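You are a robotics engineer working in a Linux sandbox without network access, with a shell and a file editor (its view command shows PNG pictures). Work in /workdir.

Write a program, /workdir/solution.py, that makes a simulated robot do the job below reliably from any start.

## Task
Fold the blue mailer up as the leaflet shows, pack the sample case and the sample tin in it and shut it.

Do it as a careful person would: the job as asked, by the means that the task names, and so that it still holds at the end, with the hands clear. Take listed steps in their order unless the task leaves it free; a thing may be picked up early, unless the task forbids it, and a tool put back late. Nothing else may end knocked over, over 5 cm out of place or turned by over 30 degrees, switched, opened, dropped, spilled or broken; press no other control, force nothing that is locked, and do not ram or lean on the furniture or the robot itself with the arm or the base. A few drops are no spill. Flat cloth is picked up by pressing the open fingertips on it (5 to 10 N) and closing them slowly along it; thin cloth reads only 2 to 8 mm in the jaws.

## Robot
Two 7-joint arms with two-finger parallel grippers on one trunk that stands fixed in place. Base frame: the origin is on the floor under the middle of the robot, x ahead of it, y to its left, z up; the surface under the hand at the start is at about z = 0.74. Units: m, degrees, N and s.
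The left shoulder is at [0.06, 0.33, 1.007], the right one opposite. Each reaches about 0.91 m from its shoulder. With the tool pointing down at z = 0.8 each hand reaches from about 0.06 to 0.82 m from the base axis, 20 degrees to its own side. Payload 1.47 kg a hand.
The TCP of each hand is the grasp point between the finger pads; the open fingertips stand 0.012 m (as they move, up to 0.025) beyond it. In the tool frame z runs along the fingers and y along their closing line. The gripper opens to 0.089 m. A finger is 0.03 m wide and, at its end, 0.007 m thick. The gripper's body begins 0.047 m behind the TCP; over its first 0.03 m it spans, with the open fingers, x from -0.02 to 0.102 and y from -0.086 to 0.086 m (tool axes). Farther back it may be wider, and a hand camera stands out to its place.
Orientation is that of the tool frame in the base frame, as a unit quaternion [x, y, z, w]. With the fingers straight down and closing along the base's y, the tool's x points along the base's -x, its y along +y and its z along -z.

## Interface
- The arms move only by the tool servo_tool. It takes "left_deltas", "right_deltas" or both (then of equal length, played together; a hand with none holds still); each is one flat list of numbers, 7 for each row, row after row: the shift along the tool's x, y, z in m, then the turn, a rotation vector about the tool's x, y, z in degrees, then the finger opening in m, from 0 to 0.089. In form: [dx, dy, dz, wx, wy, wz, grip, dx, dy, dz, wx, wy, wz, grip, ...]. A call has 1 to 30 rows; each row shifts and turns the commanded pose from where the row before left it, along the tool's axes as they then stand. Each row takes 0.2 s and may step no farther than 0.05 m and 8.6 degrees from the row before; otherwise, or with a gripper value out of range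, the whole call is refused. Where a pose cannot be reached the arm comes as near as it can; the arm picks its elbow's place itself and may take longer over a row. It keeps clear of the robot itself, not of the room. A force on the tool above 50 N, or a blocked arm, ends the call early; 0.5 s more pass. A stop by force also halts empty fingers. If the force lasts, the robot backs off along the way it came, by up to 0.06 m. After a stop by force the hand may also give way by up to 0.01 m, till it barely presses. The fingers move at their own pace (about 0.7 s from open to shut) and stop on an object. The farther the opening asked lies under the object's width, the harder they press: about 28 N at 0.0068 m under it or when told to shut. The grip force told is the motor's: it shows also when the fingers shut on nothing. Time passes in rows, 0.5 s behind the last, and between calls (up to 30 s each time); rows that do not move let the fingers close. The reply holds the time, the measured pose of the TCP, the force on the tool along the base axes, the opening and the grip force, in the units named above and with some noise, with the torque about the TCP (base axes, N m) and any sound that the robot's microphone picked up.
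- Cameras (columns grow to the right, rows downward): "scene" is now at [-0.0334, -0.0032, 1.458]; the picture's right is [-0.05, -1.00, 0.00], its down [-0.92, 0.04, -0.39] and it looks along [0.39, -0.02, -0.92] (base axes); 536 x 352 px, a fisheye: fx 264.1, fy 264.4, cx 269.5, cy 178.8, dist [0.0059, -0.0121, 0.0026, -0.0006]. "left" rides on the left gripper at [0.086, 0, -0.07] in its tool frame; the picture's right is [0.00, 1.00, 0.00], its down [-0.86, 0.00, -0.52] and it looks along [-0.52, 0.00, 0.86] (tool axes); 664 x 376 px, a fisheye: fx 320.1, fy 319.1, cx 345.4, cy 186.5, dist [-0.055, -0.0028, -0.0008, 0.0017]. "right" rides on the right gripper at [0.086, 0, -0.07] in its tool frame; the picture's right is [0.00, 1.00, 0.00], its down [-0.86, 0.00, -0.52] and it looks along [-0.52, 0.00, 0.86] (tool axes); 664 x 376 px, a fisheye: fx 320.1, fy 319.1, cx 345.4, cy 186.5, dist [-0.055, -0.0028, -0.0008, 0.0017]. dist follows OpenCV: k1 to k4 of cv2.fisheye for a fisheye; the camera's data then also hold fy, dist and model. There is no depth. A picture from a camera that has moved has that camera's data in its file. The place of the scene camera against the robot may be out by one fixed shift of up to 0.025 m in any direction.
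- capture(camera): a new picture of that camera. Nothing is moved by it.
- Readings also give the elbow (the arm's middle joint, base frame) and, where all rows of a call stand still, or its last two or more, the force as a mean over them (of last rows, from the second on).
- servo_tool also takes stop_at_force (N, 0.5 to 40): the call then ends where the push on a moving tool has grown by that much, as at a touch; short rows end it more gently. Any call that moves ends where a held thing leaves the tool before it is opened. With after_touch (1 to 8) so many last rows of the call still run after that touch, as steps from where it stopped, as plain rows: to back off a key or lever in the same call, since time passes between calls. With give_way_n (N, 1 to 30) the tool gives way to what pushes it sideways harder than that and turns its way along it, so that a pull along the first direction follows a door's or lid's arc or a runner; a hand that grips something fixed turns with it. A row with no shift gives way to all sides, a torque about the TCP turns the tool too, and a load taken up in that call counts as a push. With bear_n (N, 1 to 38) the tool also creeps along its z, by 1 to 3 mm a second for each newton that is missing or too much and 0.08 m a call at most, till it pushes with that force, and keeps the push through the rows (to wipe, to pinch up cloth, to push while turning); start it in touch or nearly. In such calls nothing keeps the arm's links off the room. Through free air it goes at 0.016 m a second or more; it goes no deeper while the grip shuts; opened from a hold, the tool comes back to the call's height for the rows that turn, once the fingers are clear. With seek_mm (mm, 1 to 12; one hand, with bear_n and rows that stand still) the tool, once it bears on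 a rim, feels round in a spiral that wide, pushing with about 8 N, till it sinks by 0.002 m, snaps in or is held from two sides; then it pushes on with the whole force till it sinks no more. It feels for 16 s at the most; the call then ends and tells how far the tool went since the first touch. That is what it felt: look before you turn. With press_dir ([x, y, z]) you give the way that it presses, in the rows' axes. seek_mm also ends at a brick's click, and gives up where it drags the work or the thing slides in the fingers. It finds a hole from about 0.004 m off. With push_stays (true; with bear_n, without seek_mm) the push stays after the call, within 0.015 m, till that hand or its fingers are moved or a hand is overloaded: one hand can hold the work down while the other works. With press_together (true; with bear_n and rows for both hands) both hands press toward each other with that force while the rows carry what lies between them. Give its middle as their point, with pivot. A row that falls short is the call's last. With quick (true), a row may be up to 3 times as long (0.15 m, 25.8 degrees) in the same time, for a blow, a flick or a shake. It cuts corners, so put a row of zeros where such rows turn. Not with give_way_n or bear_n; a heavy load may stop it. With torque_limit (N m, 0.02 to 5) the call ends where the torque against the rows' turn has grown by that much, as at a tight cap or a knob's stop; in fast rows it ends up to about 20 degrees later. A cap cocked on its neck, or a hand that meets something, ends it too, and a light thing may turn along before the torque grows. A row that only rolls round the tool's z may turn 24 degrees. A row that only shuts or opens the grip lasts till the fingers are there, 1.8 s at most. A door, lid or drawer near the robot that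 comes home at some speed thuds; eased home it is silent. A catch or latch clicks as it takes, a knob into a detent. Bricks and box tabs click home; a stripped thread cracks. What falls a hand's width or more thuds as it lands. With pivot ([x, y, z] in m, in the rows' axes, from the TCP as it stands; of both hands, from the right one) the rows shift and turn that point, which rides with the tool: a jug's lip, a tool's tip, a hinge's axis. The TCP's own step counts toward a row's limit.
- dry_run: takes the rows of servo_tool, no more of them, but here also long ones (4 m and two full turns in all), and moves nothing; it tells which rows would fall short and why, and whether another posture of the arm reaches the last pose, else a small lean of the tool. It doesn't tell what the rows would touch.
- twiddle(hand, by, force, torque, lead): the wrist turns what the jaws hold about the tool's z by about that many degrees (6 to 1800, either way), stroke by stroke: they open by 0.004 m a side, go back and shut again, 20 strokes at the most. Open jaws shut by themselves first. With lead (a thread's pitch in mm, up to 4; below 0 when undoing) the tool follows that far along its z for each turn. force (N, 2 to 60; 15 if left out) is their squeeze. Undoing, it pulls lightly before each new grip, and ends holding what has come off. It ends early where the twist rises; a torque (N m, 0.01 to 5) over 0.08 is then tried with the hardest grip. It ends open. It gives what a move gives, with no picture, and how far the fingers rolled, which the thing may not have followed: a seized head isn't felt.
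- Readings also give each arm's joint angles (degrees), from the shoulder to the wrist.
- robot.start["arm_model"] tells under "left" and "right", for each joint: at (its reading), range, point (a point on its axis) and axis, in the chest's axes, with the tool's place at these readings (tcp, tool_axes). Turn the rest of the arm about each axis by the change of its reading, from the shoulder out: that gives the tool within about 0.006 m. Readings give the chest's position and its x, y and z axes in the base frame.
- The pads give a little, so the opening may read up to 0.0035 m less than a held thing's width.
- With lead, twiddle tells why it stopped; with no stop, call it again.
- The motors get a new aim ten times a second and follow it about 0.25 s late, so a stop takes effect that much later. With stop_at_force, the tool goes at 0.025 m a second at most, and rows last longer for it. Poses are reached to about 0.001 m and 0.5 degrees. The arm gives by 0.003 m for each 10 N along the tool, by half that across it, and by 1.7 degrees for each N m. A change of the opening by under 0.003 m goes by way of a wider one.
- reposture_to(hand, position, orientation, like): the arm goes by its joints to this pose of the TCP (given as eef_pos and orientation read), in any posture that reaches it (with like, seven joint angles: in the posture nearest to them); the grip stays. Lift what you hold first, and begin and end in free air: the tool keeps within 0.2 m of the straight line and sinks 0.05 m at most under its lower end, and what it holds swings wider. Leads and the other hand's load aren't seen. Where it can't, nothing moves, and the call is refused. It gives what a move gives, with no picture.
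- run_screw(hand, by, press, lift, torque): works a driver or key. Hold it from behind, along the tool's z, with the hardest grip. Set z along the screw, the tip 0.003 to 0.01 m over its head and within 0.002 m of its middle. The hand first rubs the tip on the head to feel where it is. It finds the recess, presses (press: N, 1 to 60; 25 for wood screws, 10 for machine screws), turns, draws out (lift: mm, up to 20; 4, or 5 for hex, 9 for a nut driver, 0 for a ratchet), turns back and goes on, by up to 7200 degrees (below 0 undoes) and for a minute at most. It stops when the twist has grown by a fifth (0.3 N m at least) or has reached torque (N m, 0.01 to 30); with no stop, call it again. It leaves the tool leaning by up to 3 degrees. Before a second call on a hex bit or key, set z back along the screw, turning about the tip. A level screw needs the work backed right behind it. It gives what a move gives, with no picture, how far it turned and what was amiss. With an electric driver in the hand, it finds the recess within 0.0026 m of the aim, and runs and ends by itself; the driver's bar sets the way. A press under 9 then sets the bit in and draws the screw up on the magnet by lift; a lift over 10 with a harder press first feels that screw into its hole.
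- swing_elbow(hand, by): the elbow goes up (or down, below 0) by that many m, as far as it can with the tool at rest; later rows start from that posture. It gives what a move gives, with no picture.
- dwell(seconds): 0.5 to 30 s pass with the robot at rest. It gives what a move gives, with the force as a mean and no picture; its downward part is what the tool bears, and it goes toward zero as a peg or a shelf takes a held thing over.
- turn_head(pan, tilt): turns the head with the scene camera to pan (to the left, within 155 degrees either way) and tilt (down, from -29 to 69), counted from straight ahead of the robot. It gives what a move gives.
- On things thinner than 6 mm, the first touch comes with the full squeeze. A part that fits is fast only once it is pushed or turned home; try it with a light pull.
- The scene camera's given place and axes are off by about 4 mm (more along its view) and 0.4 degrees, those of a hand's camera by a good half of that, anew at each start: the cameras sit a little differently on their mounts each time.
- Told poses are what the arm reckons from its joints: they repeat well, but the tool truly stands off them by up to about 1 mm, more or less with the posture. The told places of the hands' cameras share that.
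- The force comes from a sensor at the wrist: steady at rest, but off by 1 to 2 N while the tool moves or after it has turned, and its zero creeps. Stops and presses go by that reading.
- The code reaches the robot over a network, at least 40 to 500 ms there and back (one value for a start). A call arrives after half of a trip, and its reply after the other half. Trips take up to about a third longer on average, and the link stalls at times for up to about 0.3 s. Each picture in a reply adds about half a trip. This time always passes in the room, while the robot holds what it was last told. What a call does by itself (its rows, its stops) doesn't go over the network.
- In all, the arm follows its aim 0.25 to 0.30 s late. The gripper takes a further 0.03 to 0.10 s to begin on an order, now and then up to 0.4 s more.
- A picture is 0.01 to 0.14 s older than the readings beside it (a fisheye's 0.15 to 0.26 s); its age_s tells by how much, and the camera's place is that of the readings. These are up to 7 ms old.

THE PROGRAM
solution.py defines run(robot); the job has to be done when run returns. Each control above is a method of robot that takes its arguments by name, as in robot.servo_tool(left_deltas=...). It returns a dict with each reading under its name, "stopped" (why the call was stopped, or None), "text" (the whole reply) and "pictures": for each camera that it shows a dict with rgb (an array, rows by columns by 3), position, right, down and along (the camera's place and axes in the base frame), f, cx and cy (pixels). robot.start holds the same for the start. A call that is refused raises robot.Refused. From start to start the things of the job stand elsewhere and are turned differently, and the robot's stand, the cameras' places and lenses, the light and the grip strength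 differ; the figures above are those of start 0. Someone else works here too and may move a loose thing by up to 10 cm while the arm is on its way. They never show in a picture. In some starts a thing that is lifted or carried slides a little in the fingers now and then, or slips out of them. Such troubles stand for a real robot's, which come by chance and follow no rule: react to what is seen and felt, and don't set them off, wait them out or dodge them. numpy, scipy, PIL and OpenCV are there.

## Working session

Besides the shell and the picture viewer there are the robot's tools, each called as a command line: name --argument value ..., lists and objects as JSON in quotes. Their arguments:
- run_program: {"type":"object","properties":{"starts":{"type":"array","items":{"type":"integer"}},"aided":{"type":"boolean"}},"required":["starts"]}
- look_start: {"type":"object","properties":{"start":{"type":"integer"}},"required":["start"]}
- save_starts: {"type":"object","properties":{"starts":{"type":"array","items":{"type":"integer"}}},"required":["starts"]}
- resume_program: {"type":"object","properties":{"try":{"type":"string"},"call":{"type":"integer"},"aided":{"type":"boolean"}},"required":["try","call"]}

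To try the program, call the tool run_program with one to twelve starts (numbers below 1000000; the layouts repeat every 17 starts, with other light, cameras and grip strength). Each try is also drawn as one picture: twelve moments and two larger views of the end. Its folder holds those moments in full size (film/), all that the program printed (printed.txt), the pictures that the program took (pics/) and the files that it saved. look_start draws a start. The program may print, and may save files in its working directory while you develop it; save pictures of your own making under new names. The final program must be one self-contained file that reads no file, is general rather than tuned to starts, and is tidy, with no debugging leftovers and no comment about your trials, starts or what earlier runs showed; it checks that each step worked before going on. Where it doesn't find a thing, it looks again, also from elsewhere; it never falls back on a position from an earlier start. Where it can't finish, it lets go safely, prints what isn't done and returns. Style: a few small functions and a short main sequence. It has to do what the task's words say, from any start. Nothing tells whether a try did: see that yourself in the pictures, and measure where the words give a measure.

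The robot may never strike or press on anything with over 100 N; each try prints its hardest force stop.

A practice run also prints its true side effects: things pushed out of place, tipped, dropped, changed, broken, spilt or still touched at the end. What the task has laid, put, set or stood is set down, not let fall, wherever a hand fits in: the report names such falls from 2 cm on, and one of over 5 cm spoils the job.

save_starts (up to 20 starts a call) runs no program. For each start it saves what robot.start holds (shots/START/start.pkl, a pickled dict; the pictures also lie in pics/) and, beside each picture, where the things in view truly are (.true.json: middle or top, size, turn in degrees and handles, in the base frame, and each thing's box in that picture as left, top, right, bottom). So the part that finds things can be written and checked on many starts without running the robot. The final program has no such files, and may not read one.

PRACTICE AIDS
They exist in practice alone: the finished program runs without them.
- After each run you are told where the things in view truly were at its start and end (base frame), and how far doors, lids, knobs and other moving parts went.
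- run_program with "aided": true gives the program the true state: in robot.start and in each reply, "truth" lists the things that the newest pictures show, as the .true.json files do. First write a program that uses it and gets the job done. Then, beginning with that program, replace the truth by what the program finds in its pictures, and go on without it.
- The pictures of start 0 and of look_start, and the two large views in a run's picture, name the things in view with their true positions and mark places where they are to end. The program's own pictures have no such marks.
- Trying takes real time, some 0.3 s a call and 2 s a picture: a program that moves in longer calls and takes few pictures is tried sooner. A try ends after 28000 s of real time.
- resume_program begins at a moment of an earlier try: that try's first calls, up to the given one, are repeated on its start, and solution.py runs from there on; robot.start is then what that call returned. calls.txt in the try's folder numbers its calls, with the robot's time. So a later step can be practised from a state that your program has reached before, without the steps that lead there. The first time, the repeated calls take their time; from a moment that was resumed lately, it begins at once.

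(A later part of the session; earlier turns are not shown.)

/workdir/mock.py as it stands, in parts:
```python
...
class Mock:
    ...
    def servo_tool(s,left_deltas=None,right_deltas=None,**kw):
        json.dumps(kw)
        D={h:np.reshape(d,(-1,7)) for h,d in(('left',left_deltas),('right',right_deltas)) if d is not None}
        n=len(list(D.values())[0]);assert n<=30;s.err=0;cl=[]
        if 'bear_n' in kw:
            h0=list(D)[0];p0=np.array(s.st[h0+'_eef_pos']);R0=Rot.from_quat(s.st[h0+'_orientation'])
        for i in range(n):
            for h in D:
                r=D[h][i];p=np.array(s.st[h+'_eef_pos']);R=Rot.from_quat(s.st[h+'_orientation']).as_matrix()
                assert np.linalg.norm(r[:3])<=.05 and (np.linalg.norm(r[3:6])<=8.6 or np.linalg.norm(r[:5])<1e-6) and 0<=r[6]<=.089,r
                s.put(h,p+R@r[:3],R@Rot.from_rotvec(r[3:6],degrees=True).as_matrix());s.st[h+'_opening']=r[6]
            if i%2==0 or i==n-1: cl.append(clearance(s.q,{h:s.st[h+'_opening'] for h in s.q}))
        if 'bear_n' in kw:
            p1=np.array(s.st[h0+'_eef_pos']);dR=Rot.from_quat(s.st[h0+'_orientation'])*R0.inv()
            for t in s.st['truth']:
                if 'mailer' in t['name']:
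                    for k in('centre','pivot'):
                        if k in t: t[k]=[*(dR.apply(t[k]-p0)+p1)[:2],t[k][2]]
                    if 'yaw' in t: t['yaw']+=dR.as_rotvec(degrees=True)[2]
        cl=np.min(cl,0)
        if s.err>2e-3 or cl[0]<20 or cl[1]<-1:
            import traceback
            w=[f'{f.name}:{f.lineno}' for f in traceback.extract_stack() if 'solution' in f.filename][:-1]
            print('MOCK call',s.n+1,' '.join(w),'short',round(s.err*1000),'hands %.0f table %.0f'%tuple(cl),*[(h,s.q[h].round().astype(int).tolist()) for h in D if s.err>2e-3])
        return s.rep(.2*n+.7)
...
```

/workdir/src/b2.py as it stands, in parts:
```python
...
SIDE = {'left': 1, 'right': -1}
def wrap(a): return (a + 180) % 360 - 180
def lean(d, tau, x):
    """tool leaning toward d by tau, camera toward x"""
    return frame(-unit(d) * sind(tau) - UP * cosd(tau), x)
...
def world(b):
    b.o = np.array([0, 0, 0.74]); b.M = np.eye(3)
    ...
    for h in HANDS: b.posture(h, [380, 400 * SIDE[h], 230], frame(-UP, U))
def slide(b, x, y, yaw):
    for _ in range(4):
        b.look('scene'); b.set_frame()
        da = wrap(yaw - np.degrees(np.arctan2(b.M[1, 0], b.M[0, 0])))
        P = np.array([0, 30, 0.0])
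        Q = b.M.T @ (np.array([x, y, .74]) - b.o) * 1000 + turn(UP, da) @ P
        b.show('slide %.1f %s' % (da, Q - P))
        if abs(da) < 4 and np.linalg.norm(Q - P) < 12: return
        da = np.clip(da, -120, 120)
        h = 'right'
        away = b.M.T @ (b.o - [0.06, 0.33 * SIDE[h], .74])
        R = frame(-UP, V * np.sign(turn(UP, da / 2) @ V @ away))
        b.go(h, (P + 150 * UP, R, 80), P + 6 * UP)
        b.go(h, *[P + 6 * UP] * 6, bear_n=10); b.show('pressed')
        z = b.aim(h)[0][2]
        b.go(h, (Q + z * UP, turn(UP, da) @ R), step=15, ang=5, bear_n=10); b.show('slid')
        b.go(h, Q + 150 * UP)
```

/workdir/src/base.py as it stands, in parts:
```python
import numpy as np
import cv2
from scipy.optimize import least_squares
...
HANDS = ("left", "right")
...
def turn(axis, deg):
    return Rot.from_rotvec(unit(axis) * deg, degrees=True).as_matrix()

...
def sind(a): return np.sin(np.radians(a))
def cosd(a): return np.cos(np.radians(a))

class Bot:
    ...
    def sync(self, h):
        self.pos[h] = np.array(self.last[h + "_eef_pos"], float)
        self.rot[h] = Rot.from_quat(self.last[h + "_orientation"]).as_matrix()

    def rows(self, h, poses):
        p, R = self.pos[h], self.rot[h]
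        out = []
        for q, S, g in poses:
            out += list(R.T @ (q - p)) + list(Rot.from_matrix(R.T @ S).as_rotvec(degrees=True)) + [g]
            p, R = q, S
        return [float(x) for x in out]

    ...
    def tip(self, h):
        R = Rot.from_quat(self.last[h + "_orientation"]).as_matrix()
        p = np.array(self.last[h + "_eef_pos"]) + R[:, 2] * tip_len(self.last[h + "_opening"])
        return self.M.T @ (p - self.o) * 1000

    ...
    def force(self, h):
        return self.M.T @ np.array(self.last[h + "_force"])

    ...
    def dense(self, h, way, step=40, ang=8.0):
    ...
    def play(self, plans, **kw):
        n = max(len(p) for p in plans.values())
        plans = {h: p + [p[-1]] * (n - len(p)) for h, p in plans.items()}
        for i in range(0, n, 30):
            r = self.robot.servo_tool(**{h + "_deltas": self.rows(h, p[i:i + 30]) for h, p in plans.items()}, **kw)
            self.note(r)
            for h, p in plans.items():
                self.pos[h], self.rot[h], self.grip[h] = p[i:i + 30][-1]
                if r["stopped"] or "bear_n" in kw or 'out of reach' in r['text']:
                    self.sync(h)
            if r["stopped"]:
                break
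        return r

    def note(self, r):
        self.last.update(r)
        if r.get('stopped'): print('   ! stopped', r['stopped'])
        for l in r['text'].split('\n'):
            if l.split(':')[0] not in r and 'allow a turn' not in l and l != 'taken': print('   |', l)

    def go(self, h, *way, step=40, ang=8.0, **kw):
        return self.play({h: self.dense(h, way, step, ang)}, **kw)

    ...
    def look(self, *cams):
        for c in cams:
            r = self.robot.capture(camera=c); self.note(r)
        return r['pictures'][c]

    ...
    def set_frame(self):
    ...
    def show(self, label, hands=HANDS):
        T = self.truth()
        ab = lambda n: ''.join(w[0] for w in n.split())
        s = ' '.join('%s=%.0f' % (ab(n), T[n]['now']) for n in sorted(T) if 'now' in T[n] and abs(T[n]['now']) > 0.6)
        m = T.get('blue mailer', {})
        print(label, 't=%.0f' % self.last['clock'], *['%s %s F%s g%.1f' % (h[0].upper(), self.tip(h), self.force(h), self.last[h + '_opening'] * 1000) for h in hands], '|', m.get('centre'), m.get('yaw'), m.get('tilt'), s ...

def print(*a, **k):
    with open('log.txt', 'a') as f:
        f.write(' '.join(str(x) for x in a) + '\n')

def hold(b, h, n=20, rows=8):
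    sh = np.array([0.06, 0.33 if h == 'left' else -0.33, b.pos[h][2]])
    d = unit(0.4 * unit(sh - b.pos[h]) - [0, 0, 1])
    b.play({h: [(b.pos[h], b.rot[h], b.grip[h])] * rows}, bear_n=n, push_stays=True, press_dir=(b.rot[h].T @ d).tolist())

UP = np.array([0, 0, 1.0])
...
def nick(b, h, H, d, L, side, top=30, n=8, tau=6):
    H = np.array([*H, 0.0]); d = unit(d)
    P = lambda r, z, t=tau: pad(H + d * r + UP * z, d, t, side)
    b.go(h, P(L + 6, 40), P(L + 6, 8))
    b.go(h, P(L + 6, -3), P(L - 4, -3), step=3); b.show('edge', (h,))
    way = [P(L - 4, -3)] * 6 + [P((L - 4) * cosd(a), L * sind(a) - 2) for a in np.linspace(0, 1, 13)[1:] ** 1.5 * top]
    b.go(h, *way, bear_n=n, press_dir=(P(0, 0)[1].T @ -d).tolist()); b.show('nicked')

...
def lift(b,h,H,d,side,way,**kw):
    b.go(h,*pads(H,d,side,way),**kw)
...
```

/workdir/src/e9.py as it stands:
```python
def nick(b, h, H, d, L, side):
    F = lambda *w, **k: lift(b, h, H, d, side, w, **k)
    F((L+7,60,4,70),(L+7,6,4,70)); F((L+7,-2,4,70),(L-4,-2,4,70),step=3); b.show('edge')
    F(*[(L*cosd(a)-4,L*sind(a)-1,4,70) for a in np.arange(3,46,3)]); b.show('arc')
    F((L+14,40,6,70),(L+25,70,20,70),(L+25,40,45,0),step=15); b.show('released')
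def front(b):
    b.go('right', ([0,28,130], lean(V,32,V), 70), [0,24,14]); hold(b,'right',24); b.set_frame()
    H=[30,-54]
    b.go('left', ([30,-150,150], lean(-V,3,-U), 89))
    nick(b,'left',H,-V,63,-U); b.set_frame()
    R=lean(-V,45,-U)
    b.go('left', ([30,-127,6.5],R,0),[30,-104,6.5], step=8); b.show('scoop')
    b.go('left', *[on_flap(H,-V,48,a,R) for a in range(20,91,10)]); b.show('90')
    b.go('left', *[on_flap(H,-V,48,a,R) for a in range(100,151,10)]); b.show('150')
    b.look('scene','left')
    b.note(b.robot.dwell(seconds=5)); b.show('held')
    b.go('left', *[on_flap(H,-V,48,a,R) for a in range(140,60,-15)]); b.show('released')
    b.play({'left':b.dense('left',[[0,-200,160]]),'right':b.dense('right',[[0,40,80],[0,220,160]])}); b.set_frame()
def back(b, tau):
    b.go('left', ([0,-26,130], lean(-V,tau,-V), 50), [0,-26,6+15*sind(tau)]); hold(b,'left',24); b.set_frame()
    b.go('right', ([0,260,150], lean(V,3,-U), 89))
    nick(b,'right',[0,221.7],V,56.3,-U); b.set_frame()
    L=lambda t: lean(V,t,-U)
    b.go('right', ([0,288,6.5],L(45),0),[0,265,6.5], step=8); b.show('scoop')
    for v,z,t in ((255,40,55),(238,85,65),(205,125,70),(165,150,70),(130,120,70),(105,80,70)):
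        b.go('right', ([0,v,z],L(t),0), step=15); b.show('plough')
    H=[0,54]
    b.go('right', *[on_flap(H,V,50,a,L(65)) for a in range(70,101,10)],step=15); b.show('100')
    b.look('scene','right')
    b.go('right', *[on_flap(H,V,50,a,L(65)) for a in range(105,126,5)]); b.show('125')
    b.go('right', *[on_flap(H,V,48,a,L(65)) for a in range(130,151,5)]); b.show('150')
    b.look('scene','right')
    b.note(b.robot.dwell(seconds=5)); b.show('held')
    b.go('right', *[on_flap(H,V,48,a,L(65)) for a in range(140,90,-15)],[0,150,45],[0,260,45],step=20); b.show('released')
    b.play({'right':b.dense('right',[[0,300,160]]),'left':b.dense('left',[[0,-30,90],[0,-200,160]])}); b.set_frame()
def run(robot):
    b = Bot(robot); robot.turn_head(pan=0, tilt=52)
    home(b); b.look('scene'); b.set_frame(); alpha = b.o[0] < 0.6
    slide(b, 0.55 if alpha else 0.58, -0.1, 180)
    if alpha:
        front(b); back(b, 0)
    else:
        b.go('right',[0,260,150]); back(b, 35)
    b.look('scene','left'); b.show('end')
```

```bash
cd /workdir; cut -c1-200 runs/013_start10/log.txt | head -34; echo; cut -c1-200 runs/013_start7/log.txt | head -22
```

```text
slide 25.8 [  3.4 -10.1   0. ] t=24 L [ 387.6 -383.   230.2] F[ 0.4 -0.5 -0.9] g88.7 R [ 38.7 336.9 230.1] F[-0.5  0.3 -0.2] g88.7 | [0.562, -0.114, 0.741] 154.0 0 
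pressed t=31 L [ 387.7 -382.9  230.3] F[ 0.1 -0.2 -1.1] g88.7 R [ 0.8 29.7  3.6] F[ 1.7  3.6 10. ] g82.4 | [0.562, -0.114, 0.741] 154.0 0 
slid t=34 L [ 387.8 -383.   230.2] F[ 0.3 -0.1 -1.1] g88.7 R [ 2.2 18.1  3.6] F[ 0.1  1.5 10.1] g82.9 | [0.562, -0.113, 0.741] 154.0 0 
   ! stopped stopped in row 3 (right hand): the held thing left the tool; the commanded pose is now the measured one
slide 25.7 [ 3.9 -9.8  0. ] t=35 L [ 387.4 -383.3  230.6] F[ 1.1 -0.2 -0.6] g88.7 R [-0.2 16.8 27.2] F[-0.7 -0.4  3.2] g80.3 | [0.562, -0.113, 0.742] 154.0 0 
pressed t=40 L [ 387.1 -383.6  230.3] F[ 0.4 -0.3 -1.2] g88.7 R [ 2.3 32.   3.6] F[ 0.5  2.8 10.6] g82.9 | [0.563, -0.113, 0.741] 154.0 0 
slid t=42 L [ 387.1 -383.6  230.2] F[ 0.2 -0.5 -1.1] g88.7 R [ 4.2 18.9  2.5] F[0.4 1.1 9.7] g82.9 | [0.563, -0.113, 0.741] 154.0 0 
   ! stopped stopped in row 3 (right hand): the held thing left the tool; the commanded pose is now the measured one
slide 25.7 [ 4.2 -9.3  0. ] t=44 L [ 388.  -382.4  230.1] F[ 0.9  0.1 -0.5] g88.7 R [ 0.9 19.8 33.7] F[-1.5 -1.3  3.8] g80.3 | [0.563, -0.113, 0.741] 154.0 0 
pressed t=50 L [ 387.6 -382.9  230.2] F[ 0.2 -0.4 -1. ] g88.7 R [ 2.8 31.1  3.7] F[ 0.1  3.4 10. ] g82.1 | [0.563, -0.113, 0.741] 154.0 0 
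slid t=52 L [ 387.5 -383.1  230.1] F[ 0.2 -0.5 -1. ] g88.7 R [ 4.1 18.9  3.3] F[ 0.1 -0.2  9.2] g82.1 | [0.563, -0.113, 0.741] 154.0 0 
   ! stopped stopped in row 3 (right hand): the held thing left the tool; the commanded pose is now the measured one
slide 25.6 [ 4.5 -8.6  0. ] t=53 L [ 387.2 -381.7  229.2] F[ 0.4 -0.2 -1.4] g88.7 R [ 3.8 24.3 19.7] F[-1.4  2.4  0.4] g79.5 | [0.563, -0.113, 0.741] 154.0 0 
pressed t=59 L [ 387.5 -382.4  230.2] F[ 0.1 -0.3 -0.9] g88.7 R [ 1.2 26.8  3.8] F[1.1 3.4 9.8] g81.5 | [0.564, -0.113, 0.741] 154.0 0 
slid t=61 L [ 387.5 -382.5  230.1] F[ 0.2 -0.4 -1.1] g88.7 R [ 3.5 19.6  3.3] F[-0.1 -0.2  8.7] g81.5 | [0.564, -0.113, 0.741] 154.0 0 
   ! stopped stopped in row 3 (right hand): the held thing left the tool; the commanded pose is now the measured one
edge t=82 L [ 28.6 -81.4   2.7] F[ 0.5 -3.   2.6] g70.5 R [ 3.1 27.8 10.7] F[ 0.5 -0.2 25. ] g74.5 | [0.564, -0.113, 0.741] 154.0 0 
arc t=86 L [ 29.4 -59.8  46.8] F[ 0.6 -0.5 -0.7] g69.6 R [ 3.2 27.8 10.7] F[ 0.9 -0.6 25.6] g74.5 | [0.564, -0.113, 0.741] 154.0 0 
released t=90 L [  30.  -142.5   40.1] F[-0.  -0.4 -0.8] g0.0 R [ 3.1 27.8 10.7] F[ 1.  -0.5 25.5] g74.5 | [0.564, -0.113, 0.741] 154.0 0 
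scoop t=93 L [  28.7 -104.2    6.5] F[-0.3 -1.   0.8] g0.0 R [ 3.2 27.8 10.7] F[ 0.8 -0.5 25.1] g74.5 | [0.564, -0.113, 0.741] 154.0 0 
90 t=96 L [ 28.9 -60.7  49.5] F[ 0.  -0.1 -0.5] g0.0 R [ 3.2 27.8 10.7] F[ 1.1 -0.5 25.2] g74.5 | [0.564, -0.113, 0.741] 154.0 0 
150 t=98 L [ 29.8 -14.9  27.8] F[-0.1 -0.3 -0.7] g0.0 R [ 3.2 27.8 10.7] F[ 1.  -0.5 25.4] g74.5 | [0.564, -0.113, 0.741] 154.0 0 
held t=105 L [ 29.7 -15.2  28.3] F[-0.1 -0.7 -0.5] g0.0 R [ 3.2 27.8 10.7] F[ 1.  -0.3 25.3] g74.5 | [0.564, -0.113, 0.741] 154.0 0 
released t=108 L [ 29.4 -82.1  41.8] F[-0.1  0.  -1.1] g0.0 R [ 3.2 27.8 10.7] F[ 1.1 -0.2 25.4] g74.5 | [0.564, -0.113, 0.741] 154.0 0 
   ! stopped stopped in row 3 (right hand): the held thing left the tool; the commanded pose is now the measured one
edge t=126 L [  1.7 -25.7   2.7] F[ 4.1 -0.6 26.6] g54.5 R [  1.  242.8   3. ] F[ 0.7  6.8 10.9] g72.5 | [0.562, -0.114, 0.741] 154.0 0 
arc t=130 L [  0.4 -28.9   2.2] F[ 1.4 -4.  25.8] g54.5 R [  2.6 231.2  38.4] F[ 0.2 16.5  2.8] g73.7 | [0.565, -0.111, 0.741] 154.0 0 fw=1 l=9 tf=12
released t=133 L [  0.5 -28.9   2.2] F[ 1.6 -4.  26.2] g54.5 R [  2.3 303.4  37.8] F[ 0.  -0.3 -0.6] g0.0 | [0.565, -0.11, 0.741] 154.0 0 fw=1 tf=1
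scoop t=135 L [  1.5 -24.    2.2] F[ 1.3 -3.6 25.7] g54.5 R [  1.2 267.4   6.4] F[-0.9  4.1  6.3] g0.0 | [0.565, -0.11, 0.741] 154.0 0 fw=1
plough t=137 L [  1.4 -24.1   2.1] F[ 1.6 -3.7 25.8] g54.5 R [  2.3 255.   37.8] F[-0.1  0.2 -0.3] g0.0 | [0.565, -0.111, 0.741] 154.0 0 fw=1
plough t=138 L [  1.5 -24.    2.1] F[ 2.1 -3.8 26.4] g54.5 R [  2.5 237.5  82.4] F[ 0.3 -0.5 -0.2] g0.0 | [0.565, -0.111, 0.741] 154.0 0 fw=1
plough t=140 L [  1.4 -24.    2.1] F[ 1.4 -3.5 25.6] g54.5 R [  2.4 204.2 122.5] F[-0.4 -0.2 -0.2] g0.0 | [0.565, -0.111, 0.741] 154.0 0 fw=1
plough t=142 L [  1.5 -23.9   2.1] F[ 1.3 -3.4 25.7] g54.5 R [  2.8 163.8 147.3] F[-0.  -0.1 -0.2] g0.0 | [0.565, -0.111, 0.741] 154.0 0 fw=1
plough t=145 L [  1.4 -24.    2.2] F[ 1.4 -3.2 25.9] g54.8 R [  2.3 130.3 116.7] F[-0.1  0.3 -0.1] g0.0 | [0.565, -0.111, 0.741] 154.0 0 fw=1

slide 16.1 [28.  19.5  0. ] t=12 L [ 367.6 -404.1  230.2] F[0.4 0.1 0.7] g89.0 R [145.4 364.7 229.9] F[-0.5  0.6 -1.1] g89.0 | [0.621, -0.09, 0.741] 164.0 0 
pressed t=18 L [ 367.4 -403.9  230.2] F[ 0.1 -0.7  0.7] g89.0 R [-2.1 30.4  3.5] F[ 1.7  3.6 10.4] g81.9 | [0.621, -0.09, 0.741] 164.0 0 
slid t=20 L [ 367.3 -403.9  230.2] F[ 0.4 -0.1  1. ] g89.0 R [24.4 47.   3.3] F[-3.6  0.2 10.5] g81.6 | [0.607, -0.093, 0.741] 166.0 0 
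   ! stopped stopped in row 3 (right hand): the held thing left the tool; the commanded pose is now the measured one
slide 13.6 [17.1 12.5  0. ] t=21 L [ 337.3 -424.7  230.6] F[ 1.2 -0.2  1.7] g89.0 R [12.6 41.5 28.4] F[-2.1 -0.5  3.7] g83.2 | [0.607, -0.093, 0.742] 166.0 0 
   ! stopped stopped in row 8 (right hand): the force on the tool passed its limit at 50 N (the readings are from after the stop); the commanded pose is now the measured one
pressed t=25 L [ 336.9 -425.   230.2] F[ 0.5 -0.2  1.3] g89.0 R [-0.4 29.8  3. ] F[ 1.5  3.  10.2] g81.3 | [0.607, -0.092, 0.741] 166.0 0 
slid t=27 L [ 336.8 -425.1  230.1] F[ 0.4 -0.5  1.1] g89.0 R [14.1 40.5  3.5] F[-3.  -1.   9.4] g81.3 | [0.602, -0.094, 0.741] 168.0 0 
   ! stopped stopped in row 3 (right hand): the held thing left the tool; the commanded pose is now the measured one
slide 12.4 [13.4 10.1  0. ] t=28 L [ 322.6 -434.8  230.5] F[ 0.2 -0.9  1. ] g89.0 R [10.5 38.3 27.1] F[-1.5 -0.7  2.7] g80.3 | [0.602, -0.094, 0.742] 168.0 0 
   ! stopped stopped in row 6 (right hand): the held thing left the tool; the commanded pose is now the measured one
pressed t=33 L [ 322.4 -434.7  230. ] F[ 0.6 -0.5  0.6] g89.0 R [ 1.5 31.6  3.8] F[-0.9  0.3 -0.6] g80.0 | [0.603, -0.093, 0.741] 168.0 0 
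slid t=35 L [ 322.5 -434.6  230.1] F[ 0.3 -0.4  0.6] g89.0 R [ 8.8 37.3  2.7] F[-2.  -1.   7.9] g81.3 | [0.601, -0.094, 0.741] 168.0 0 
   ! stopped stopped in row 3 (right hand): the held thing left the tool; the commanded pose is now the measured one
slide 12.0 [12.9  9.9  0. ] t=36 L [ 319.4 -435.5  229.3] F[ 1.4 -0.2  0.1] g89.0 R [12.  43.8 18.7] F[-1.2  1.2  0.7] g79.7 | [0.601, -0.094, 0.742] 168.0 0 
pressed t=40 L [ 319.4 -436.5  230.1] F[ 0.4 -0.1  0.6] g89.0 R [-1.2 26.1  3.4] F[1.8 2.6 9.6] g81.3 | [0.601, -0.094, 0.741] 168.0 0 
slid t=42 L [ 319.3 -436.6  230. ] F[ 0.1 -0.4  0.6] g89.0 R [ 9.8 37.1  3.2] F[-1.8 -2.5  8.2] g81.3 | [0.595, -0.098, 0.741] 170.0 0 
   ! stopped stopped in row 3 (right hand): the held thing left the tool; the commanded pose is now the measured one
edge t=60 L [ -4.1 -32.6  10.7] F[ 1.4  0.  25.7] g51.8 R [ -0.2 242.9   3.1] F[-0.6  7.3  4.3] g71.0 | [0.596, -0.099, 0.741] 170.0 0 
arc t=64 L [ -4.8 -36.3  10.4] F[ 2.8 -4.  26.9] g52.5 R [ -0.1 232.1  42.8] F[-0.3 15.9  2.5] g73.0 | [0.597, -0.095, 0.741] 170.0 0 l=10 tf=12
released t=67 L [ -4.7 -36.3  10.4] F[ 3.2 -3.6 26.9] g52.5 R [  1.  300.1  39.4] F[-1.4 -0.1  1.6] g0.0 | [0.597, -0.095, 0.741] 170.0 0 tf=1
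scoop t=69 L [ -3.9 -32.5  10.4] F[ 3.4 -3.4 26.8] g52.5 R [  0.9 264.6   6.9] F[-0.6  3.1  3.6] g0.0 | [0.597, -0.095, 0.741] 170.0 0 
```

```bash
cd /workdir
python3 - <<'E'
s=open('src/base.py').read()
old=s[s.index("        for i in range(0, n, 30):"):s.index("    def note")]
new='''        i = 0
        while i < n:
            r = self.robot.servo_tool(**{h + "_deltas": self.rows(h, p[i:i + 30]) for h, p in plans.items()}, **kw)
            self.note(r)
            for h, p in plans.items():
                self.pos[h], self.rot[h], self.grip[h] = p[i:i + 30][-1]
                if r["stopped"] or "bear_n" in kw or 'out of reach' in r['text']:
                    self.sync(h)
            if not r["stopped"]:
                i += 30
            elif "held thing" in r["stopped"]:
                i += int(re.search(r"row (\\d+)", r["stopped"])[1])
                if i >= n: break
                plans = {h: self.bridge(h, p[i]) + p[i:] for h, p in plans.items()}
                return self.play(plans, **kw)
            else:
                break
        return r

    def bridge(self, h, pose):
        p, R = self.pos[h], self.rot[h]
        rv = Rot.from_matrix(R.T @ pose[1]).as_rotvec()
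        return [(p + (pose[0] - p) * t, R @ Rot.from_rotvec(rv * t).as_matrix(), pose[2]) for t in (.25, .5, .75)]

'''
s=s.replace(old,new).replace("import cv2","import re\nimport cv2")
s=s.replace("""        print(label, 't=%.0f' % self.last['clock'], *['%s %s F%s g%.1f' % (h[0].upper(), self.tip(h), self.force(h), self.last[h + '_opening'] * 1000) for h in hands], '|', m.get('centre'), m.get('yaw'), m.get('tilt'), s)""",
"""        f = lambda v: ','.join('%.0f' % x for x in v)
        c = self.M.T @ (np.array(m.get('centre', self.o)) - self.o) * 1000
        self.calls = getattr(self, 'calls', 0)
        print(label, 't%.0f' % self.last['clock'], *['%s %s F%s g%.0f' % (h[0].upper(), f(self.tip(h)), f(self.force(h)), self.last[h + '_opening'] * 1000) for h in hands if self.tip(h)[2] < 200], '|', f(c), m.get('yaw'), m.get('tilt') or '', s)""")
s=s.replace("print('   ! stopped', r['stopped'])","print('   !', r['stopped'][:90])")
open('src/base.py','w').write(s)
s=open('src/b2.py').read()
old=s[s.index("def slide"):]
new='''def two(b, ways, step=40, **kw):
    return b.play({h: b.dense(h, w, step) for h, w in ways.items()}, **kw)
def slide(b, x, y, yaw):
    for _ in range(6):
        b.look('scene'); b.set_frame()
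        da = wrap(yaw - np.degrees(np.arctan2(b.M[1, 0], b.M[0, 0])))
        A, B = b.o * [1000, 1000, 0], np.array([x, y, 0]) * 1000
        world(b); b.show('slide %.1f %s' % (da, B - A))
        if abs(da) < 4 and np.linalg.norm(B - A) < 12: return
        da /= np.ceil(abs(da) / 65)
        R = {h: lean([-1, SIDE[h], 0], 20, [1, -SIDE[h], 0]) for h in HANDS}
        R = {h: lean([0, SIDE[h], 0], 20, U) for h in HANDS}
        P = lambda h, t, z: (A + (B - A) * t + turn(UP, da * (t - .5)) @ V * 105 * SIDE[h] + z * UP, R[h], 0)
        two(b, {h: [P(h, 0, 70), P(h, 0, 10)] for h in HANDS})
        two(b, {h: [P(h, 0, 0)] for h in HANDS}, step=4); b.show('pressed')
        n = int(max(abs(da) / 5, np.linalg.norm(B - A) / 12)) + 2
        two(b, {h: [P(h, t, 0) for t in np.linspace(0, 1, n)] for h in HANDS}); b.show('slid')
        two(b, {h: [P(h, 1, 70)] for h in HANDS})
'''
open('src/b2.py','w').write(s.replace(old,new))
s=open('src/e9.py').read()
old=s[:s.index("def front")]
new='''def nick(b, h, H, d, L, side):
    F = lambda *w, **k: lift(b, h, H, d, side, w, **k)
    F((L+7,60,4,70),(L+7,6,4,70)); f0 = b.force(h)
    e = 5
    F((L+7,-1.5,4,70),(L-e,-1.5,4,70),(L-e,0.5,4,70),step=3); b.show('edge')
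    for _ in range(3):
        f = (b.force(h) - f0) @ d
        if f > 6.5: break
        e += (8 - f) / 1.6
        F((L-e,0.5,4,70)); b.show('more')
    F(*[(L*cosd(a)-e,L*sind(a)-1,4,70) for a in np.arange(3,22,3)]); b.show('arc')
    F(*[(L*cosd(a)-e,L*sind(a)-1,4,70) for a in np.arange(24,46,3)]); b.show('arc')
    F((L+14,40,6,70),(L+25,70,20,70),(L+25,40,45,0),step=15); b.show('released')
'''
s=s.replace(old,new)
s=s.replace("""    b.go('left', ([0,-26,130], lean(-V,tau,-V), 50), [0,-26,6+15*sind(tau)]); hold(b,'left',24); b.set_frame()
    b.go('right', ([0,260,150], lean(V,3,-U), 89))
    nick(b,'right',[0,221.7],V,56.3,-U); b.set_frame()
""","""    b.go('right', ([0,330,150], lean(V,3,-U), 70))
    b.go('left', ([0,135,130], lean(-V,32,-V), 70), [0,135,14]); hold(b,'left',24); b.look('right'); b.set_frame()
    nick(b,'right',[0,221.7],V,56.3,-U)
    b.go('left', [0,130,100], ([0,-26,100], lean(-V,tau,-V), 50), [0,-26,6+15*sind(tau)]); hold(b,'left',24); b.set_frame()
""").replace("-0.1, 180)","-0.07, 180); b.set_frame()").replace("    b.go('right', ([0,28,130]","    b.go('left',[0,-200,100])\n    b.go('right', ([0,28,70]").replace("[30,-150,150]","[30,-150,100]")
open('src/e9.py','w').write(s)
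s=open('mock.py').read()
a=s.index("        if 'bear_n' in kw:\n            h0");b=s.index("        for i in range(n):")
s=s[:a]+"        E0=[np.array(s.st[h+'_eef_pos']) for h in D]\n"+s[b:]
s=s.replace("""        if 'bear_n' in kw:
            p1=np.array(s.st[h0+'_eef_pos']);dR=Rot.from_quat(s.st[h0+'_orientation'])*R0.inv()
""","""        E1=[np.array(s.st[h+'_eef_pos']) for h in D]
        if len(D)==2 and max(e[2] for e in E0+E1)<.764 and s.st['left_opening']==0:
            p0=sum(E0)/2;p1=sum(E1)/2;dR=Rot.from_rotvec([0,0,np.angle(complex(*(E1[0]-E1[1])[:2])/complex(*(E0[0]-E0[1])[:2]))])
""")
open('mock.py','w').write(s)
E
cat src/base.py src/b2.py src/e9.py > solution.py; timeout 500 python3 mock.py 10 7 | cut -c1-150 | head -30
```

```text
MOCK call 23 run:306 front:274 nick:267 <lambda>:257 lift:214 go:148 short 0 hands 6 table 15
MOCK call 24 run:306 front:274 nick:268 <lambda>:257 lift:214 go:148 short 0 hands 14 table 15
MOCK call 43 run:306 back:286 nick:267 <lambda>:257 lift:214 go:148 short 0 hands 5 table 15
MOCK call 44 run:306 back:286 nick:268 <lambda>:257 lift:214 go:148 short 0 hands 16 table 15
MOCK call 58 run:306 back:296 go:148 short 0 hands 17 table 8
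mock ok 10 65 calls 127 s
MOCK call 23 run:308 back:286 nick:267 <lambda>:257 lift:214 go:148 short 0 hands 5 table 15
MOCK call 24 run:308 back:286 nick:268 <lambda>:257 lift:214 go:148 short 0 hands 17 table 15
mock ok 7 45 calls 77 s
```

```bash
cd /workdir; sed -i 's/,4,70)/,5,56)/g; s/,6,70)/,6,56)/; s/,20,70)/,20,56)/; s/lean(V,32,V)/lean(V,35,V)/; s/\[0,135,130\], lean(-V,32,-V), 70), \[0,135,14\]/[0,132,130], lean(-V,35,-V), 70), [0,132,14]/' src/e9.py; cat src/base.py src/b2.py src/e9.py > solution.py; timeout 500 python3 mock.py 10 | cut -c1-150 | head
```

```text
MOCK call 23 run:306 front:274 nick:267 <lambda>:257 lift:214 go:148 short 0 hands 19 table 14
MOCK call 58 run:306 back:296 go:148 short 0 hands 17 table 8
mock ok 10 65 calls 127 s
```

run_program --starts '[10,7]' --aided true

```text
start 10: the program ran to its end; ended at 187 s after 87 calls; force stops 2, the hardest at 59 N; side effects: none; picture: runs/014_start10/film.png
truly, at the start (base frame, m): blue mailer middle [0.562, -0.114, 0.741], turned 154.0 degrees; sample case middle [0.492, -0.48, 0.749], turned 8.0 degrees; blue mailer inside top [0.56, -0.117, 0.743], turned 154.0 degrees; sample tin middle [0.683, 0.192, 0.749], turned -119.0 degrees; blue mailer right lid wing middle [0.393, -0.22, 0.741], turned to 0.0 degrees (shut 90.0, open 0.0); blue mailer lid middle [0.488, -0.266, 0.741], turned to -0.0 degrees (shut 90.0, open 0.0); blue mailer right back ear middle [0.423, -0.14, 0.741], turned to 0.0 degrees (shut 90.0, open 0.0); blue mailer tuck flap middle [0.453, -0.338, 0.741], turned to -0.0 degrees (shut 90.0, open 0.0); blue mailer back wall middle [0.525, -0.191, 0.741], turned to -0.0 degrees (shut 90.0, open 0.0); blue mailer right outer wall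 middle [0.449, -0.059, 0.741], turned to -0.0 degrees (shut 90.0, open 0.0); blue mailer right wall top middle [0.418, -0.044, 0.741], turned to 0.0 degrees (shut 90.0, open 0.0); blue mailer left lid wing middle [0.583, -0.312, 0.741], turned to 0.0 degrees (shut 90.0, open 0.0); blue mailer right inner wall middle [0.387, -0.029, 0.741], turned to 0.0 degrees (shut 90.0, open 0.0); blue mailer left back ear middle [0.628, -0.239, 0.741], turned to 0.0 degrees (shut 90.0, open 0.0); blue mailer right front ear middle [0.496, 0.012, 0.741], turned to -0.0 degrees (shut 90.0, open 0.0); blue mailer front wall middle [0.599, -0.037, 0.741], turned to 0.0 degrees (shut 90.0, open 0.0)
truly, at the end (base frame, m): blue mailer middle [0.574, 0.019, 0.742], turned 175.0 degrees; sample case middle [0.492, -0.48, 0.749], turned 8.0 degrees; blue mailer inside top [0.574, 0.015, 0.743], turned 175.0 degrees; sample tin middle [0.683, 0.192, 0.749], turned -119.0 degrees; blue mailer front wall middle [0.582, 0.103, 0.744], turned to 4.6 degrees (shut 90.0, open 0.0); blue mailer left front ear middle [0.696, 0.091, 0.744], turned to 0.2 degrees (shut 90.0, open 0.0); blue mailer right front ear middle [0.469, 0.113, 0.744], turned to 0.0 degrees (shut 90.0, open 0.0); blue mailer tuck flap middle [0.564, -0.094, 0.884], turned to -41.9 degrees (shut 90.0, open 0.0); blue mailer left outer wall middle [0.699, 0.007, 0.742], turned to 0.2 degrees (shut 90.0, open 0.0); blue mailer right outer wall middle [0.45, 0.03, 0.742], turned to -0.0 degrees (shut 90.0, open 0.0); blue mailer lid middle [0.564, -0.088, 0.809], turned to 85.0 degrees (shut 90.0, open 0.0); blue mailer back wall middle [0.566, -0.066, 0.749], turned to 14.3 degrees (shut 90.0, open 0.0); blue mailer left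 wall top middle [0.733, 0.003, 0.742], turned to -0.1 degrees (shut 90.0, open 0.0); blue mailer right wall top middle [0.415, 0.034, 0.741], turned to 0.0 degrees (shut 90.0, open 0.0); blue mailer left lid wing middle [0.669, -0.098, 0.809], turned to -1.0 degrees (shut 90.0, open 0.0); blue mailer right lid wing middle [0.459, -0.078, 0.809], turned to -1.0 degrees (shut 90.0, open 0.0)
truly, parts that move: blue mailer right lid wing turns from 90 (shut) to 0 (open) degrees: 0 at the start, -12.1 to 0.5 on the way, -1 at the end; blue mailer lid turns from 90 (shut) to 0 (open) degrees: -0 at the start, -0 to 142 on the way, 85 at the end; blue mailer right back ear turns from 90 (shut) to 0 (open) degrees: 0 at the start, 0 to 1.2 on the way, 1.1 at the end; blue mailer tuck flap turns from 90 (shut) to 0 (open) degrees: -0 at the start, -88.8 to 41.3 on the way, -41.9 at the end; blue mailer back wall turns from 90 (shut) to 0 (open) degrees: -0 at the start, -0.1 to 34.9 on the way, 14.3 at the end; blue mailer right outer wall turns from 90 (shut) to 0 (open) degrees: -0 at the start, -0 to 0.8 on the way, -0 at the end; blue mailer right wall top turns from 90 (shut) to 0 (open) degrees: 0 at the start, -0.1 to 0 on the way, 0 at the end; blue mailer left lid wing turns from 90 (shut) to 0 (open) degrees: 0 at the start, -12.1 to 0.5 on the way, -1 at the end

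start 7: the program ran to its end; ended at 103 s after 67 calls; force stops 1, the hardest at 56 N; side effects: none; picture: runs/014_start7/film.png
truly, at the start (base frame, m): blue mailer middle [0.621, -0.09, 0.741], turned 164.0 degrees; sample case middle [0.721, -0.379, 0.749], turned 103.0 degrees; blue mailer inside top [0.62, -0.094, 0.743], turned 164.0 degrees; sample tin middle [0.681, 0.186, 0.749], turned 105.0 degrees
truly, at the end (base frame, m): blue mailer middle [0.595, -0.051, 0.741], turned 174.0 degrees; sample case middle [0.721, -0.379, 0.749], turned 103.0 degrees; blue mailer inside top [0.594, -0.055, 0.743], turned 174.0 degrees; sample tin middle [0.681, 0.186, 0.749], turned 105.0 degrees; blue mailer front wall middle [0.604, 0.034, 0.742], turned to 0.3 degrees (shut 90.0, open 0.0); blue mailer tuck flap middle [0.582, -0.164, 0.883], turned to -2.3 degrees (shut 90.0, open 0.0); blue mailer left front ear middle [0.717, 0.02, 0.742], turned to 0.2 degrees (shut 90.0, open 0.0); blue mailer right front ear middle [0.491, 0.045, 0.742], turned to 0.1 degrees (shut 90.0, open 0.0); blue mailer lid middle [0.582, -0.165, 0.803], turned to 83.7 degrees (shut 90.0, open 0.0); blue mailer right lid wing middle [0.478, -0.154, 0.803], turned to -0.8 degrees (shut 90.0, open 0.0); blue mailer left lid wing middle [0.687, -0.177, 0.803], turned to -0.8 degrees (shut 90.0, open 0.0); blue mailer left outer wall middle [0.719, -0.064, 0.742], turned to 0.3 degrees (shut 90.0, open 0.0); blue mailer right outer wall middle [0.471, -0.037, 0.742], turned to 0.8 degrees (shut 90.0, open 0.0); blue mailer back wall middle [0.586, -0.136, 0.746], turned to 7.8 degrees (shut 90.0, open 0.0); blue mailer left wall top middle [0.754, -0.068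, 0.742], turned to -0.1 degrees (shut 90.0, open 0.0); blue mailer right wall top middle [0.436, -0.033, 0.742], turned to -0.1 degrees (shut 90.0, open 0.0)
truly, parts that move: blue mailer tuck flap turns from 90 (shut) to 0 (open) degrees: -0 at the start, -9.4 to 37.7 on the way, -2.3 at the end; blue mailer right lid wing turns from 90 (shut) to 0 (open) degrees: 0 at the start, -13.5 to 0.5 on the way, -0.8 at the end; blue mailer lid turns from 90 (shut) to 0 (open) degrees: -0 at the start, -0 to 142.4 on the way, 83.7 at the end; blue mailer right back ear turns from 90 (shut) to 0 (open) degrees: 0 at the start, 0 to 0.7 on the way, 0.6 at the end; blue mailer left lid wing turns from 90 (shut) to 0 (open) degrees: 0 at the start, -13.5 to 0.3 on the way, -0.8 at the end; blue mailer back wall turns from 90 (shut) to 0 (open) degrees: -0 at the start, -0.1 to 27.4 on the way, 7.8 at the end; blue mailer right wall top turns from 90 (shut) to 0 (open) degrees: 0 at the start, -0.1 to 0 on the way, -0.1 at the end; blue mailer right outer wall turns from 90 (shut) to 0 (open) degrees: -0 at the start, -0 to 0.8 on the way, 0.8 at the end
```

```bash
cd /workdir; cut -c1-200 runs/014_start10/log.txt; echo; cut -c1-200 runs/014_start7/log.txt
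```

```text
slide 25.8 [-11.8  43.6   0. ] t24 | 562,-114,1 154.0  
pressed t31 L 586,-13,5 F0,0,3 g0 R 540,-215,4 F-3,-1,7 g0 | 562,-114,2 154.0  
   ! stopped in row 6 (right hand): the force on the tool passed its limit at 50 N (the reading
slid t33 L 555,13,5 F-0,1,1 g0 R 558,-197,5 F-1,-1,4 g0 | 566,-98,1 159.0  
slide 20.8 [-16.4  28.3   0. ] t34 L 527,32,70 F0,0,-1 g0 R 573,-172,70 F0,-0,-0 g0 | 566,-98,2 159.0  
pressed t38 L 586,5,4 F-3,4,7 g0 R 549,-202,5 F-2,-2,6 g0 | 567,-98,1 159.0  
slid t40 L 535,32,5 F2,0,5 g0 R 571,-175,5 F-2,-4,9 g0 | 565,-75,2 168.0  rbe=1
slide 12.2 [-14.7   4.6   0. ] t42 L 531,33,70 F-0,0,-1 g0 R 569,-174,70 F0,-0,-0 g0 | 565,-75,2 168.0  rbe=1
pressed t46 L 577,29,5 F-2,2,7 g0 R 555,-179,5 F-3,-2,8 g0 | 565,-75,2 168.0  rbe=1
slid t47 L 543,34,5 F3,1,4 g0 R 562,-175,5 F-3,-3,7 g0 | 563,-69,1 171.0  rbe=1
slide 8.6 [-13.2  -0.8   0. ] t49 L 539,33,70 F-0,0,-1 g0 R 562,-175,72 F0,-1,-0 g0 | 563,-69,2 171.0  rbe=1
pressed t53 L 572,35,4 F-3,2,7 g0 R 556,-174,5 F-2,-2,6 g0 | 564,-69,1 171.0  rbe=1
slid t54 L 547,35,5 F3,0,4 g0 R 558,-174,5 F-3,-2,8 g0 | 563,-68,1 172.0  rbe=1
slide 7.6 [-13.4  -1.6   0. ] t56 L 543,34,71 F0,0,-1 g0 R 558,-175,71 F0,-1,-0 g0 | 563,-68,2 172.0  rbe=1
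pressed t60 L 571,35,5 F-2,2,6 g0 R 557,-174,5 F-3,-2,7 g0 | 563,-68,1 172.0  rbe=1
slid t61 L 548,35,5 F3,1,4 g0 R 558,-174,4 F-3,-1,6 g0 | 563,-68,1 173.0  rbe=1
slide 7.3 [-13.1  -1.9   0. ] t63 L 543,34,71 F-0,0,-1 g0 R 559,-175,72 F0,-1,-0 g0 | 563,-68,2 173.0  rbe=1
pressed t67 L 571,36,4 F-2,2,5 g0 R 557,-173,5 F-2,-2,6 g0 | 563,-68,1 173.0  rbe=1
slid t69 L 548,35,5 F3,0,5 g0 R 558,-174,5 F-2,-0,5 g0 | 562,-68,2 173.0  rbe=1
edge t86 L 29,-88,3 F-0,-5,0 g58 R 1,24,12 F2,-2,27 g74 | 0,-0,1 173.0  rbe=1
more t87 L 29,-87,3 F1,-7,1 g58 R 1,24,12 F2,-2,26 g74 | 0,-0,1 173.0  rbe=1
arc t90 L 30,-84,22 F0,-8,-3 g58 R 1,24,12 F3,-1,27 g74 | 0,1,2 173.0  fw=17 rbe=1
arc t92 L 30,-63,47 F0,-1,-1 g56 R 1,24,12 F3,-1,27 g74 | 0,1,1 174.0  fw=2 rbe=1
released t95 L 30,-141,41 F0,-0,-1 g0 R 1,24,12 F3,-2,26 g74 | 0,1,1 174.0  fw=2 rbe=1
scoop t99 L 29,-103,7 F-0,-1,0 g0 R 1,24,12 F3,-1,26 g74 | 0,0,1 174.0  rbe=1
90 t101 L 30,-59,49 F-0,-0,-1 g0 R 1,24,12 F3,-1,26 g74 | 0,0,1 174.0  fw=5 rbe=1
150 t104 L 29,-13,28 F-0,-1,-1 g0 R 1,24,12 F3,-2,26 g74 | 0,0,1 174.0  fw=5 rbe=1
held t111 L 30,-13,28 F-0,-1,-1 g0 R 1,24,12 F3,-1,26 g74 | 0,0,1 174.0  fw=5 rbe=1
released t113 L 30,-80,42 F0,-0,-0 g0 R 1,24,12 F3,-1,26 g74 | 0,0,1 174.0  fw=5 rbe=1
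   ! stopped in row 3 (right hand): the held thing left the tool; the commanded pose is now the
edge t134 L 3,133,11 F1,2,24 g74 R -2,250,4 F-1,7,-0 g57 | 0,0,2 174.0  fw=5 rbe=1
more t135 L 3,133,11 F1,2,24 g74 R -2,249,4 F-1,8,0 g58 | -1,-0,2 173.0  fw=5 rbe=1
arc t137 L 3,132,11 F2,0,25 g74 R -1,247,21 F-0,10,-0 g58 | -1,-1,2 173.0  fw=5 l=4 rbe=1 tf=6
arc t140 L 2,130,11 F2,-2,26 g75 R -2,232,42 F-2,7,1 g58 | -2,-3,2 173.0  fw=5 l=1 rbe=1 tf=40
released t144 L 2,130,11 F2,-2,25 g75 R -1,302,40 F-0,0,-0 g0 | -2,-3,2 173.0  fw=5 rbe=1 tf=16
   ! stopped in row 3 (left hand): the held thing left the tool; the commanded pose is now the 
scoop t154 L 4,-22,3 F2,-2,26 g54 R -3,276,9 F1,15,4 g0 | -0,-1,1 173.0  fw=5 rbe=1 tf=18
plough t155 L 4,-22,3 F2,-2,27 g54 R -3,259,41 F-1,5,1 g0 | -0,-2,1 173.0  fw=5 l=5 rbe=1 tf=41
plough t157 L 4,-22,3 F2,-2,27 g54 R -2,239,87 F-1,4,1 g0 | -0,-2,1 173.0  bw=9 fw=5 l=12 rbe=1 tf=40
plough t159 L 4,-22,3 F2,-2,27 g54 R -1,205,126 F-1,2,-0 g0 | -0,-2,1 173.0  bw=15 fw=5 l=27 rbe=1 tf=34
plough t160 L 4,-22,3 F2,-2,26 g54 R -0,164,150 F-1,2,-0 g0 | -0,-2,1 173.0  bw=16 fw=5 l=46 rbe=1 tf=29
plough t162 L 4,-22,3 F2,-2,26 g54 R -0,129,121 F-0,1,1 g0 | -0,-2,1 173.0  bw=8 fw=5 l=75 rbe=1 tf=23
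plough t164 L 4,-22,3 F2,-2,26 g54 R -1,104,81 F-1,2,1 g0 | -0,-2,1 173.0  bw=8 fw=5 l=93 rbe=1 tf=20
100 t166 L 3,-24,2 F2,-3,26 g55 R -4,60,53 F1,17,7 g0 | -1,-2,1 174.0  bw=6 fw=5 llw=-1 l=138 rbe=1 row=1 tf=-55
125 t169 L 3,-24,2 F2,-3,26 g54 R -4,33,52 F4,13,20 g0 | -1,-3,1 174.0  bw=35 fw=5 llw=-7 l=141 rbe=1 rlw=-7 row=1 tf=-89
   ! stopped in row 5 (right hand): the force on the tool passed its limit at 59 N (the reading
150 t171 L 1,-25,4 F1,-2,4 g51 R -6,33,51 F2,4,9 g0 | -2,-5,1 174.0  bw=28 fw=5 llw=-12 l=142 rbe=1 rlw=-12 row=1 tf=-79
held t178 L 1,-25,4 F1,-2,4 g50 R -6,33,51 F2,4,8 g0 | -3,-5,1 174.0  bw=28 fw=5 llw=-12 l=142 rbe=1 rlw=-12 row=1 tf=-79
released t183 L 1,-25,4 F0,-2,5 g50 R 0,259,40 F0,0,-0 g0 | -2,-7,1 174.0  bw=14 fw=5 llw=-5 l=138 rbe=1 rlw=-5 row=1 tf=-50
end t185 L -1,-116,159 F1,-0,-1 g50 R 13,386,154 F0,0,-0 g0 | 0,-0,2 175.0  bw=14 fw=5 llw=-1 l=85 rlw=-1 tf=-42

slide 16.1 [-40.6  20.2   0. ] t12 | 621,-90,1 164.0  
pressed t17 L 635,13,4 F-3,2,7 g0 R 606,-193,4 F-1,-1,6 g0 | 621,-90,2 164.0  
slid t19 L 568,33,4 F-3,4,18 g0 R 596,-174,4 F2,-4,7 g0 | 606,-76,1 168.0  
slide 11.8 [-25.2   5.    0. ] t20 L 564,34,70 F-0,-0,1 g0 R 595,-173,71 F1,-1,0 g0 | 605,-75,2 168.0  
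pressed t23 L 616,29,4 F-3,2,8 g0 R 595,-179,4 F-1,-1,7 g0 | 605,-75,1 168.0  
slid t24 L 572,35,4 F2,0,6 g0 R 593,-175,4 F2,-2,6 g0 | 599,-72,2 171.0  
slide 9.3 [-18.3   1.3   0. ] t26 L 568,34,70 F0,0,1 g0 R 591,-174,71 F1,-1,0 g0 | 598,-71,2 171.0  
pressed t28 L 607,33,4 F-3,2,7 g0 R 590,-175,4 F-2,-2,7 g0 | 599,-71,2 171.0  
slid t29 L 575,35,4 F2,0,6 g0 R 590,-174,5 F1,-2,5 g0 | 597,-71,2 172.0  
slide 8.3 [-16.3   0.5   0. ] t30 L 570,34,69 F-0,0,0 g0 R 588,-174,71 F1,-1,-0 g0 | 596,-71,2 172.0  
pressed t33 L 603,34,4 F-2,2,8 g0 R 589,-174,5 F-0,-1,5 g0 | 597,-71,1 172.0  
slid t34 L 576,35,4 F3,1,6 g0 R 589,-174,5 F0,-1,5 g0 | 595,-71,2 172.0  
slide 7.5 [-14.3   0.5   0. ] t35 L 571,34,70 F-1,0,0 g0 R 587,-174,71 F1,-0,0 g0 | 594,-70,2 173.0  
pressed t38 L 600,34,4 F-3,2,9 g0 R 587,-175,4 F-1,-1,6 g0 | 595,-71,1 173.0  
slid t39 L 576,34,5 F3,1,6 g0 R 587,-174,4 F0,-2,5 g0 | 594,-70,1 173.0  
slide 6.7 [-13.   0.   0.] t40 L 572,35,70 F-0,0,1 g0 R 587,-173,71 F1,-0,1 g0 | 593,-70,2 173.0  
pressed t43 L 598,34,4 F-2,2,7 g0 R 587,-174,4 F-1,-1,6 g0 | 593,-70,1 173.0  
slid t44 L 577,34,4 F3,1,6 g0 R 587,-174,4 F0,-1,6 g0 | 592,-70,2 174.0  
edge t60 L 4,132,11 F1,3,25 g73 R -0,250,3 F-2,8,0 g57 | -0,-0,2 173.0  
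arc t62 L 4,131,11 F2,1,26 g73 R -0,248,22 F-1,10,-1 g58 | -1,-1,2 173.0  l=5 tf=6
arc t65 L 4,129,11 F3,-3,26 g72 R -1,235,42 F-2,9,1 g57 | -1,-3,2 174.0  l=3 tf=33
released t68 L 4,129,11 F3,-2,26 g72 R 1,302,39 F-1,0,1 g0 | -1,-3,2 173.0  tf=12
   ! stopped in row 3 (left hand): the held thing left the tool; the commanded pose is now the 
scoop t77 L 3,-25,11 F1,-1,26 g52 R -1,276,7 F-1,12,3 g0 | -1,-2,1 174.0  tf=16
plough t78 L 3,-25,11 F1,-1,26 g52 R -1,260,40 F-2,7,3 g0 | -1,-2,1 174.0  l=6 tf=38
plough t80 L 3,-25,11 F1,-1,26 g52 R -0,241,85 F-2,4,3 g0 | -1,-2,1 174.0  bw=9 l=13 tf=37
plough t81 L 3,-25,11 F2,-1,27 g52 R 1,205,124 F-2,2,2 g0 | -1,-2,1 174.0  bw=19 l=24 tf=29
plough t83 L 3,-25,11 F1,-1,26 g52 R 1,164,149 F-2,2,2 g0 | -1,-2,1 174.0  bw=21 l=41 tf=25
plough t84 L 3,-25,11 F2,-1,26 g52 R 1,130,120 F-2,2,4 g0 | -1,-2,1 174.0  bw=14 l=69 tf=18
plough t86 L 3,-25,11 F1,-1,26 g52 R 1,104,79 F-1,2,3 g0 | -1,-2,1 174.0  bw=12 l=88 tf=17
100 t88 L 3,-25,11 F1,-1,26 g52 R -1,52,51 F-1,7,8 g0 | -1,-2,1 174.0  bw=21 llw=-2 l=138 rlw=-2 tf=17
125 t89 L 3,-26,11 F2,-3,26 g51 R -4,37,51 F3,17,23 g0 | -1,-2,1 174.0  bw=27 llw=-8 l=142 rlw=-8 tf=-9
   ! stopped in row 5 (right hand): the force on the tool passed its limit at 56 N (the reading
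150 t91 L 0,-29,12 F0,-2,4 g50 R -7,31,50 F-1,2,10 g0 | -3,-14,1 174.0  bw=20 llw=-14 l=142 rlw=-14 tf=-2
held t97 L 0,-28,12 F0,-2,4 g49 R -7,32,51 F-1,2,10 g0 | -3,-14,1 174.0  bw=19 llw=-12 l=142 rlw=-12 tf=-2
released t101 L 0,-27,12 F0,-1,5 g49 R 2,261,42 F-2,-0,2 g0 | -0,-15,1 174.0  bw=8 l=84 rlw=-1 row=1
end t103 L -2,-189,158 F0,-0,0 g49 R 4,317,157 F-2,0,2 g0 | 0,0,1 174.0  bw=8 llw=-1 l=84 rlw=-1 row=1 tf=-2
```

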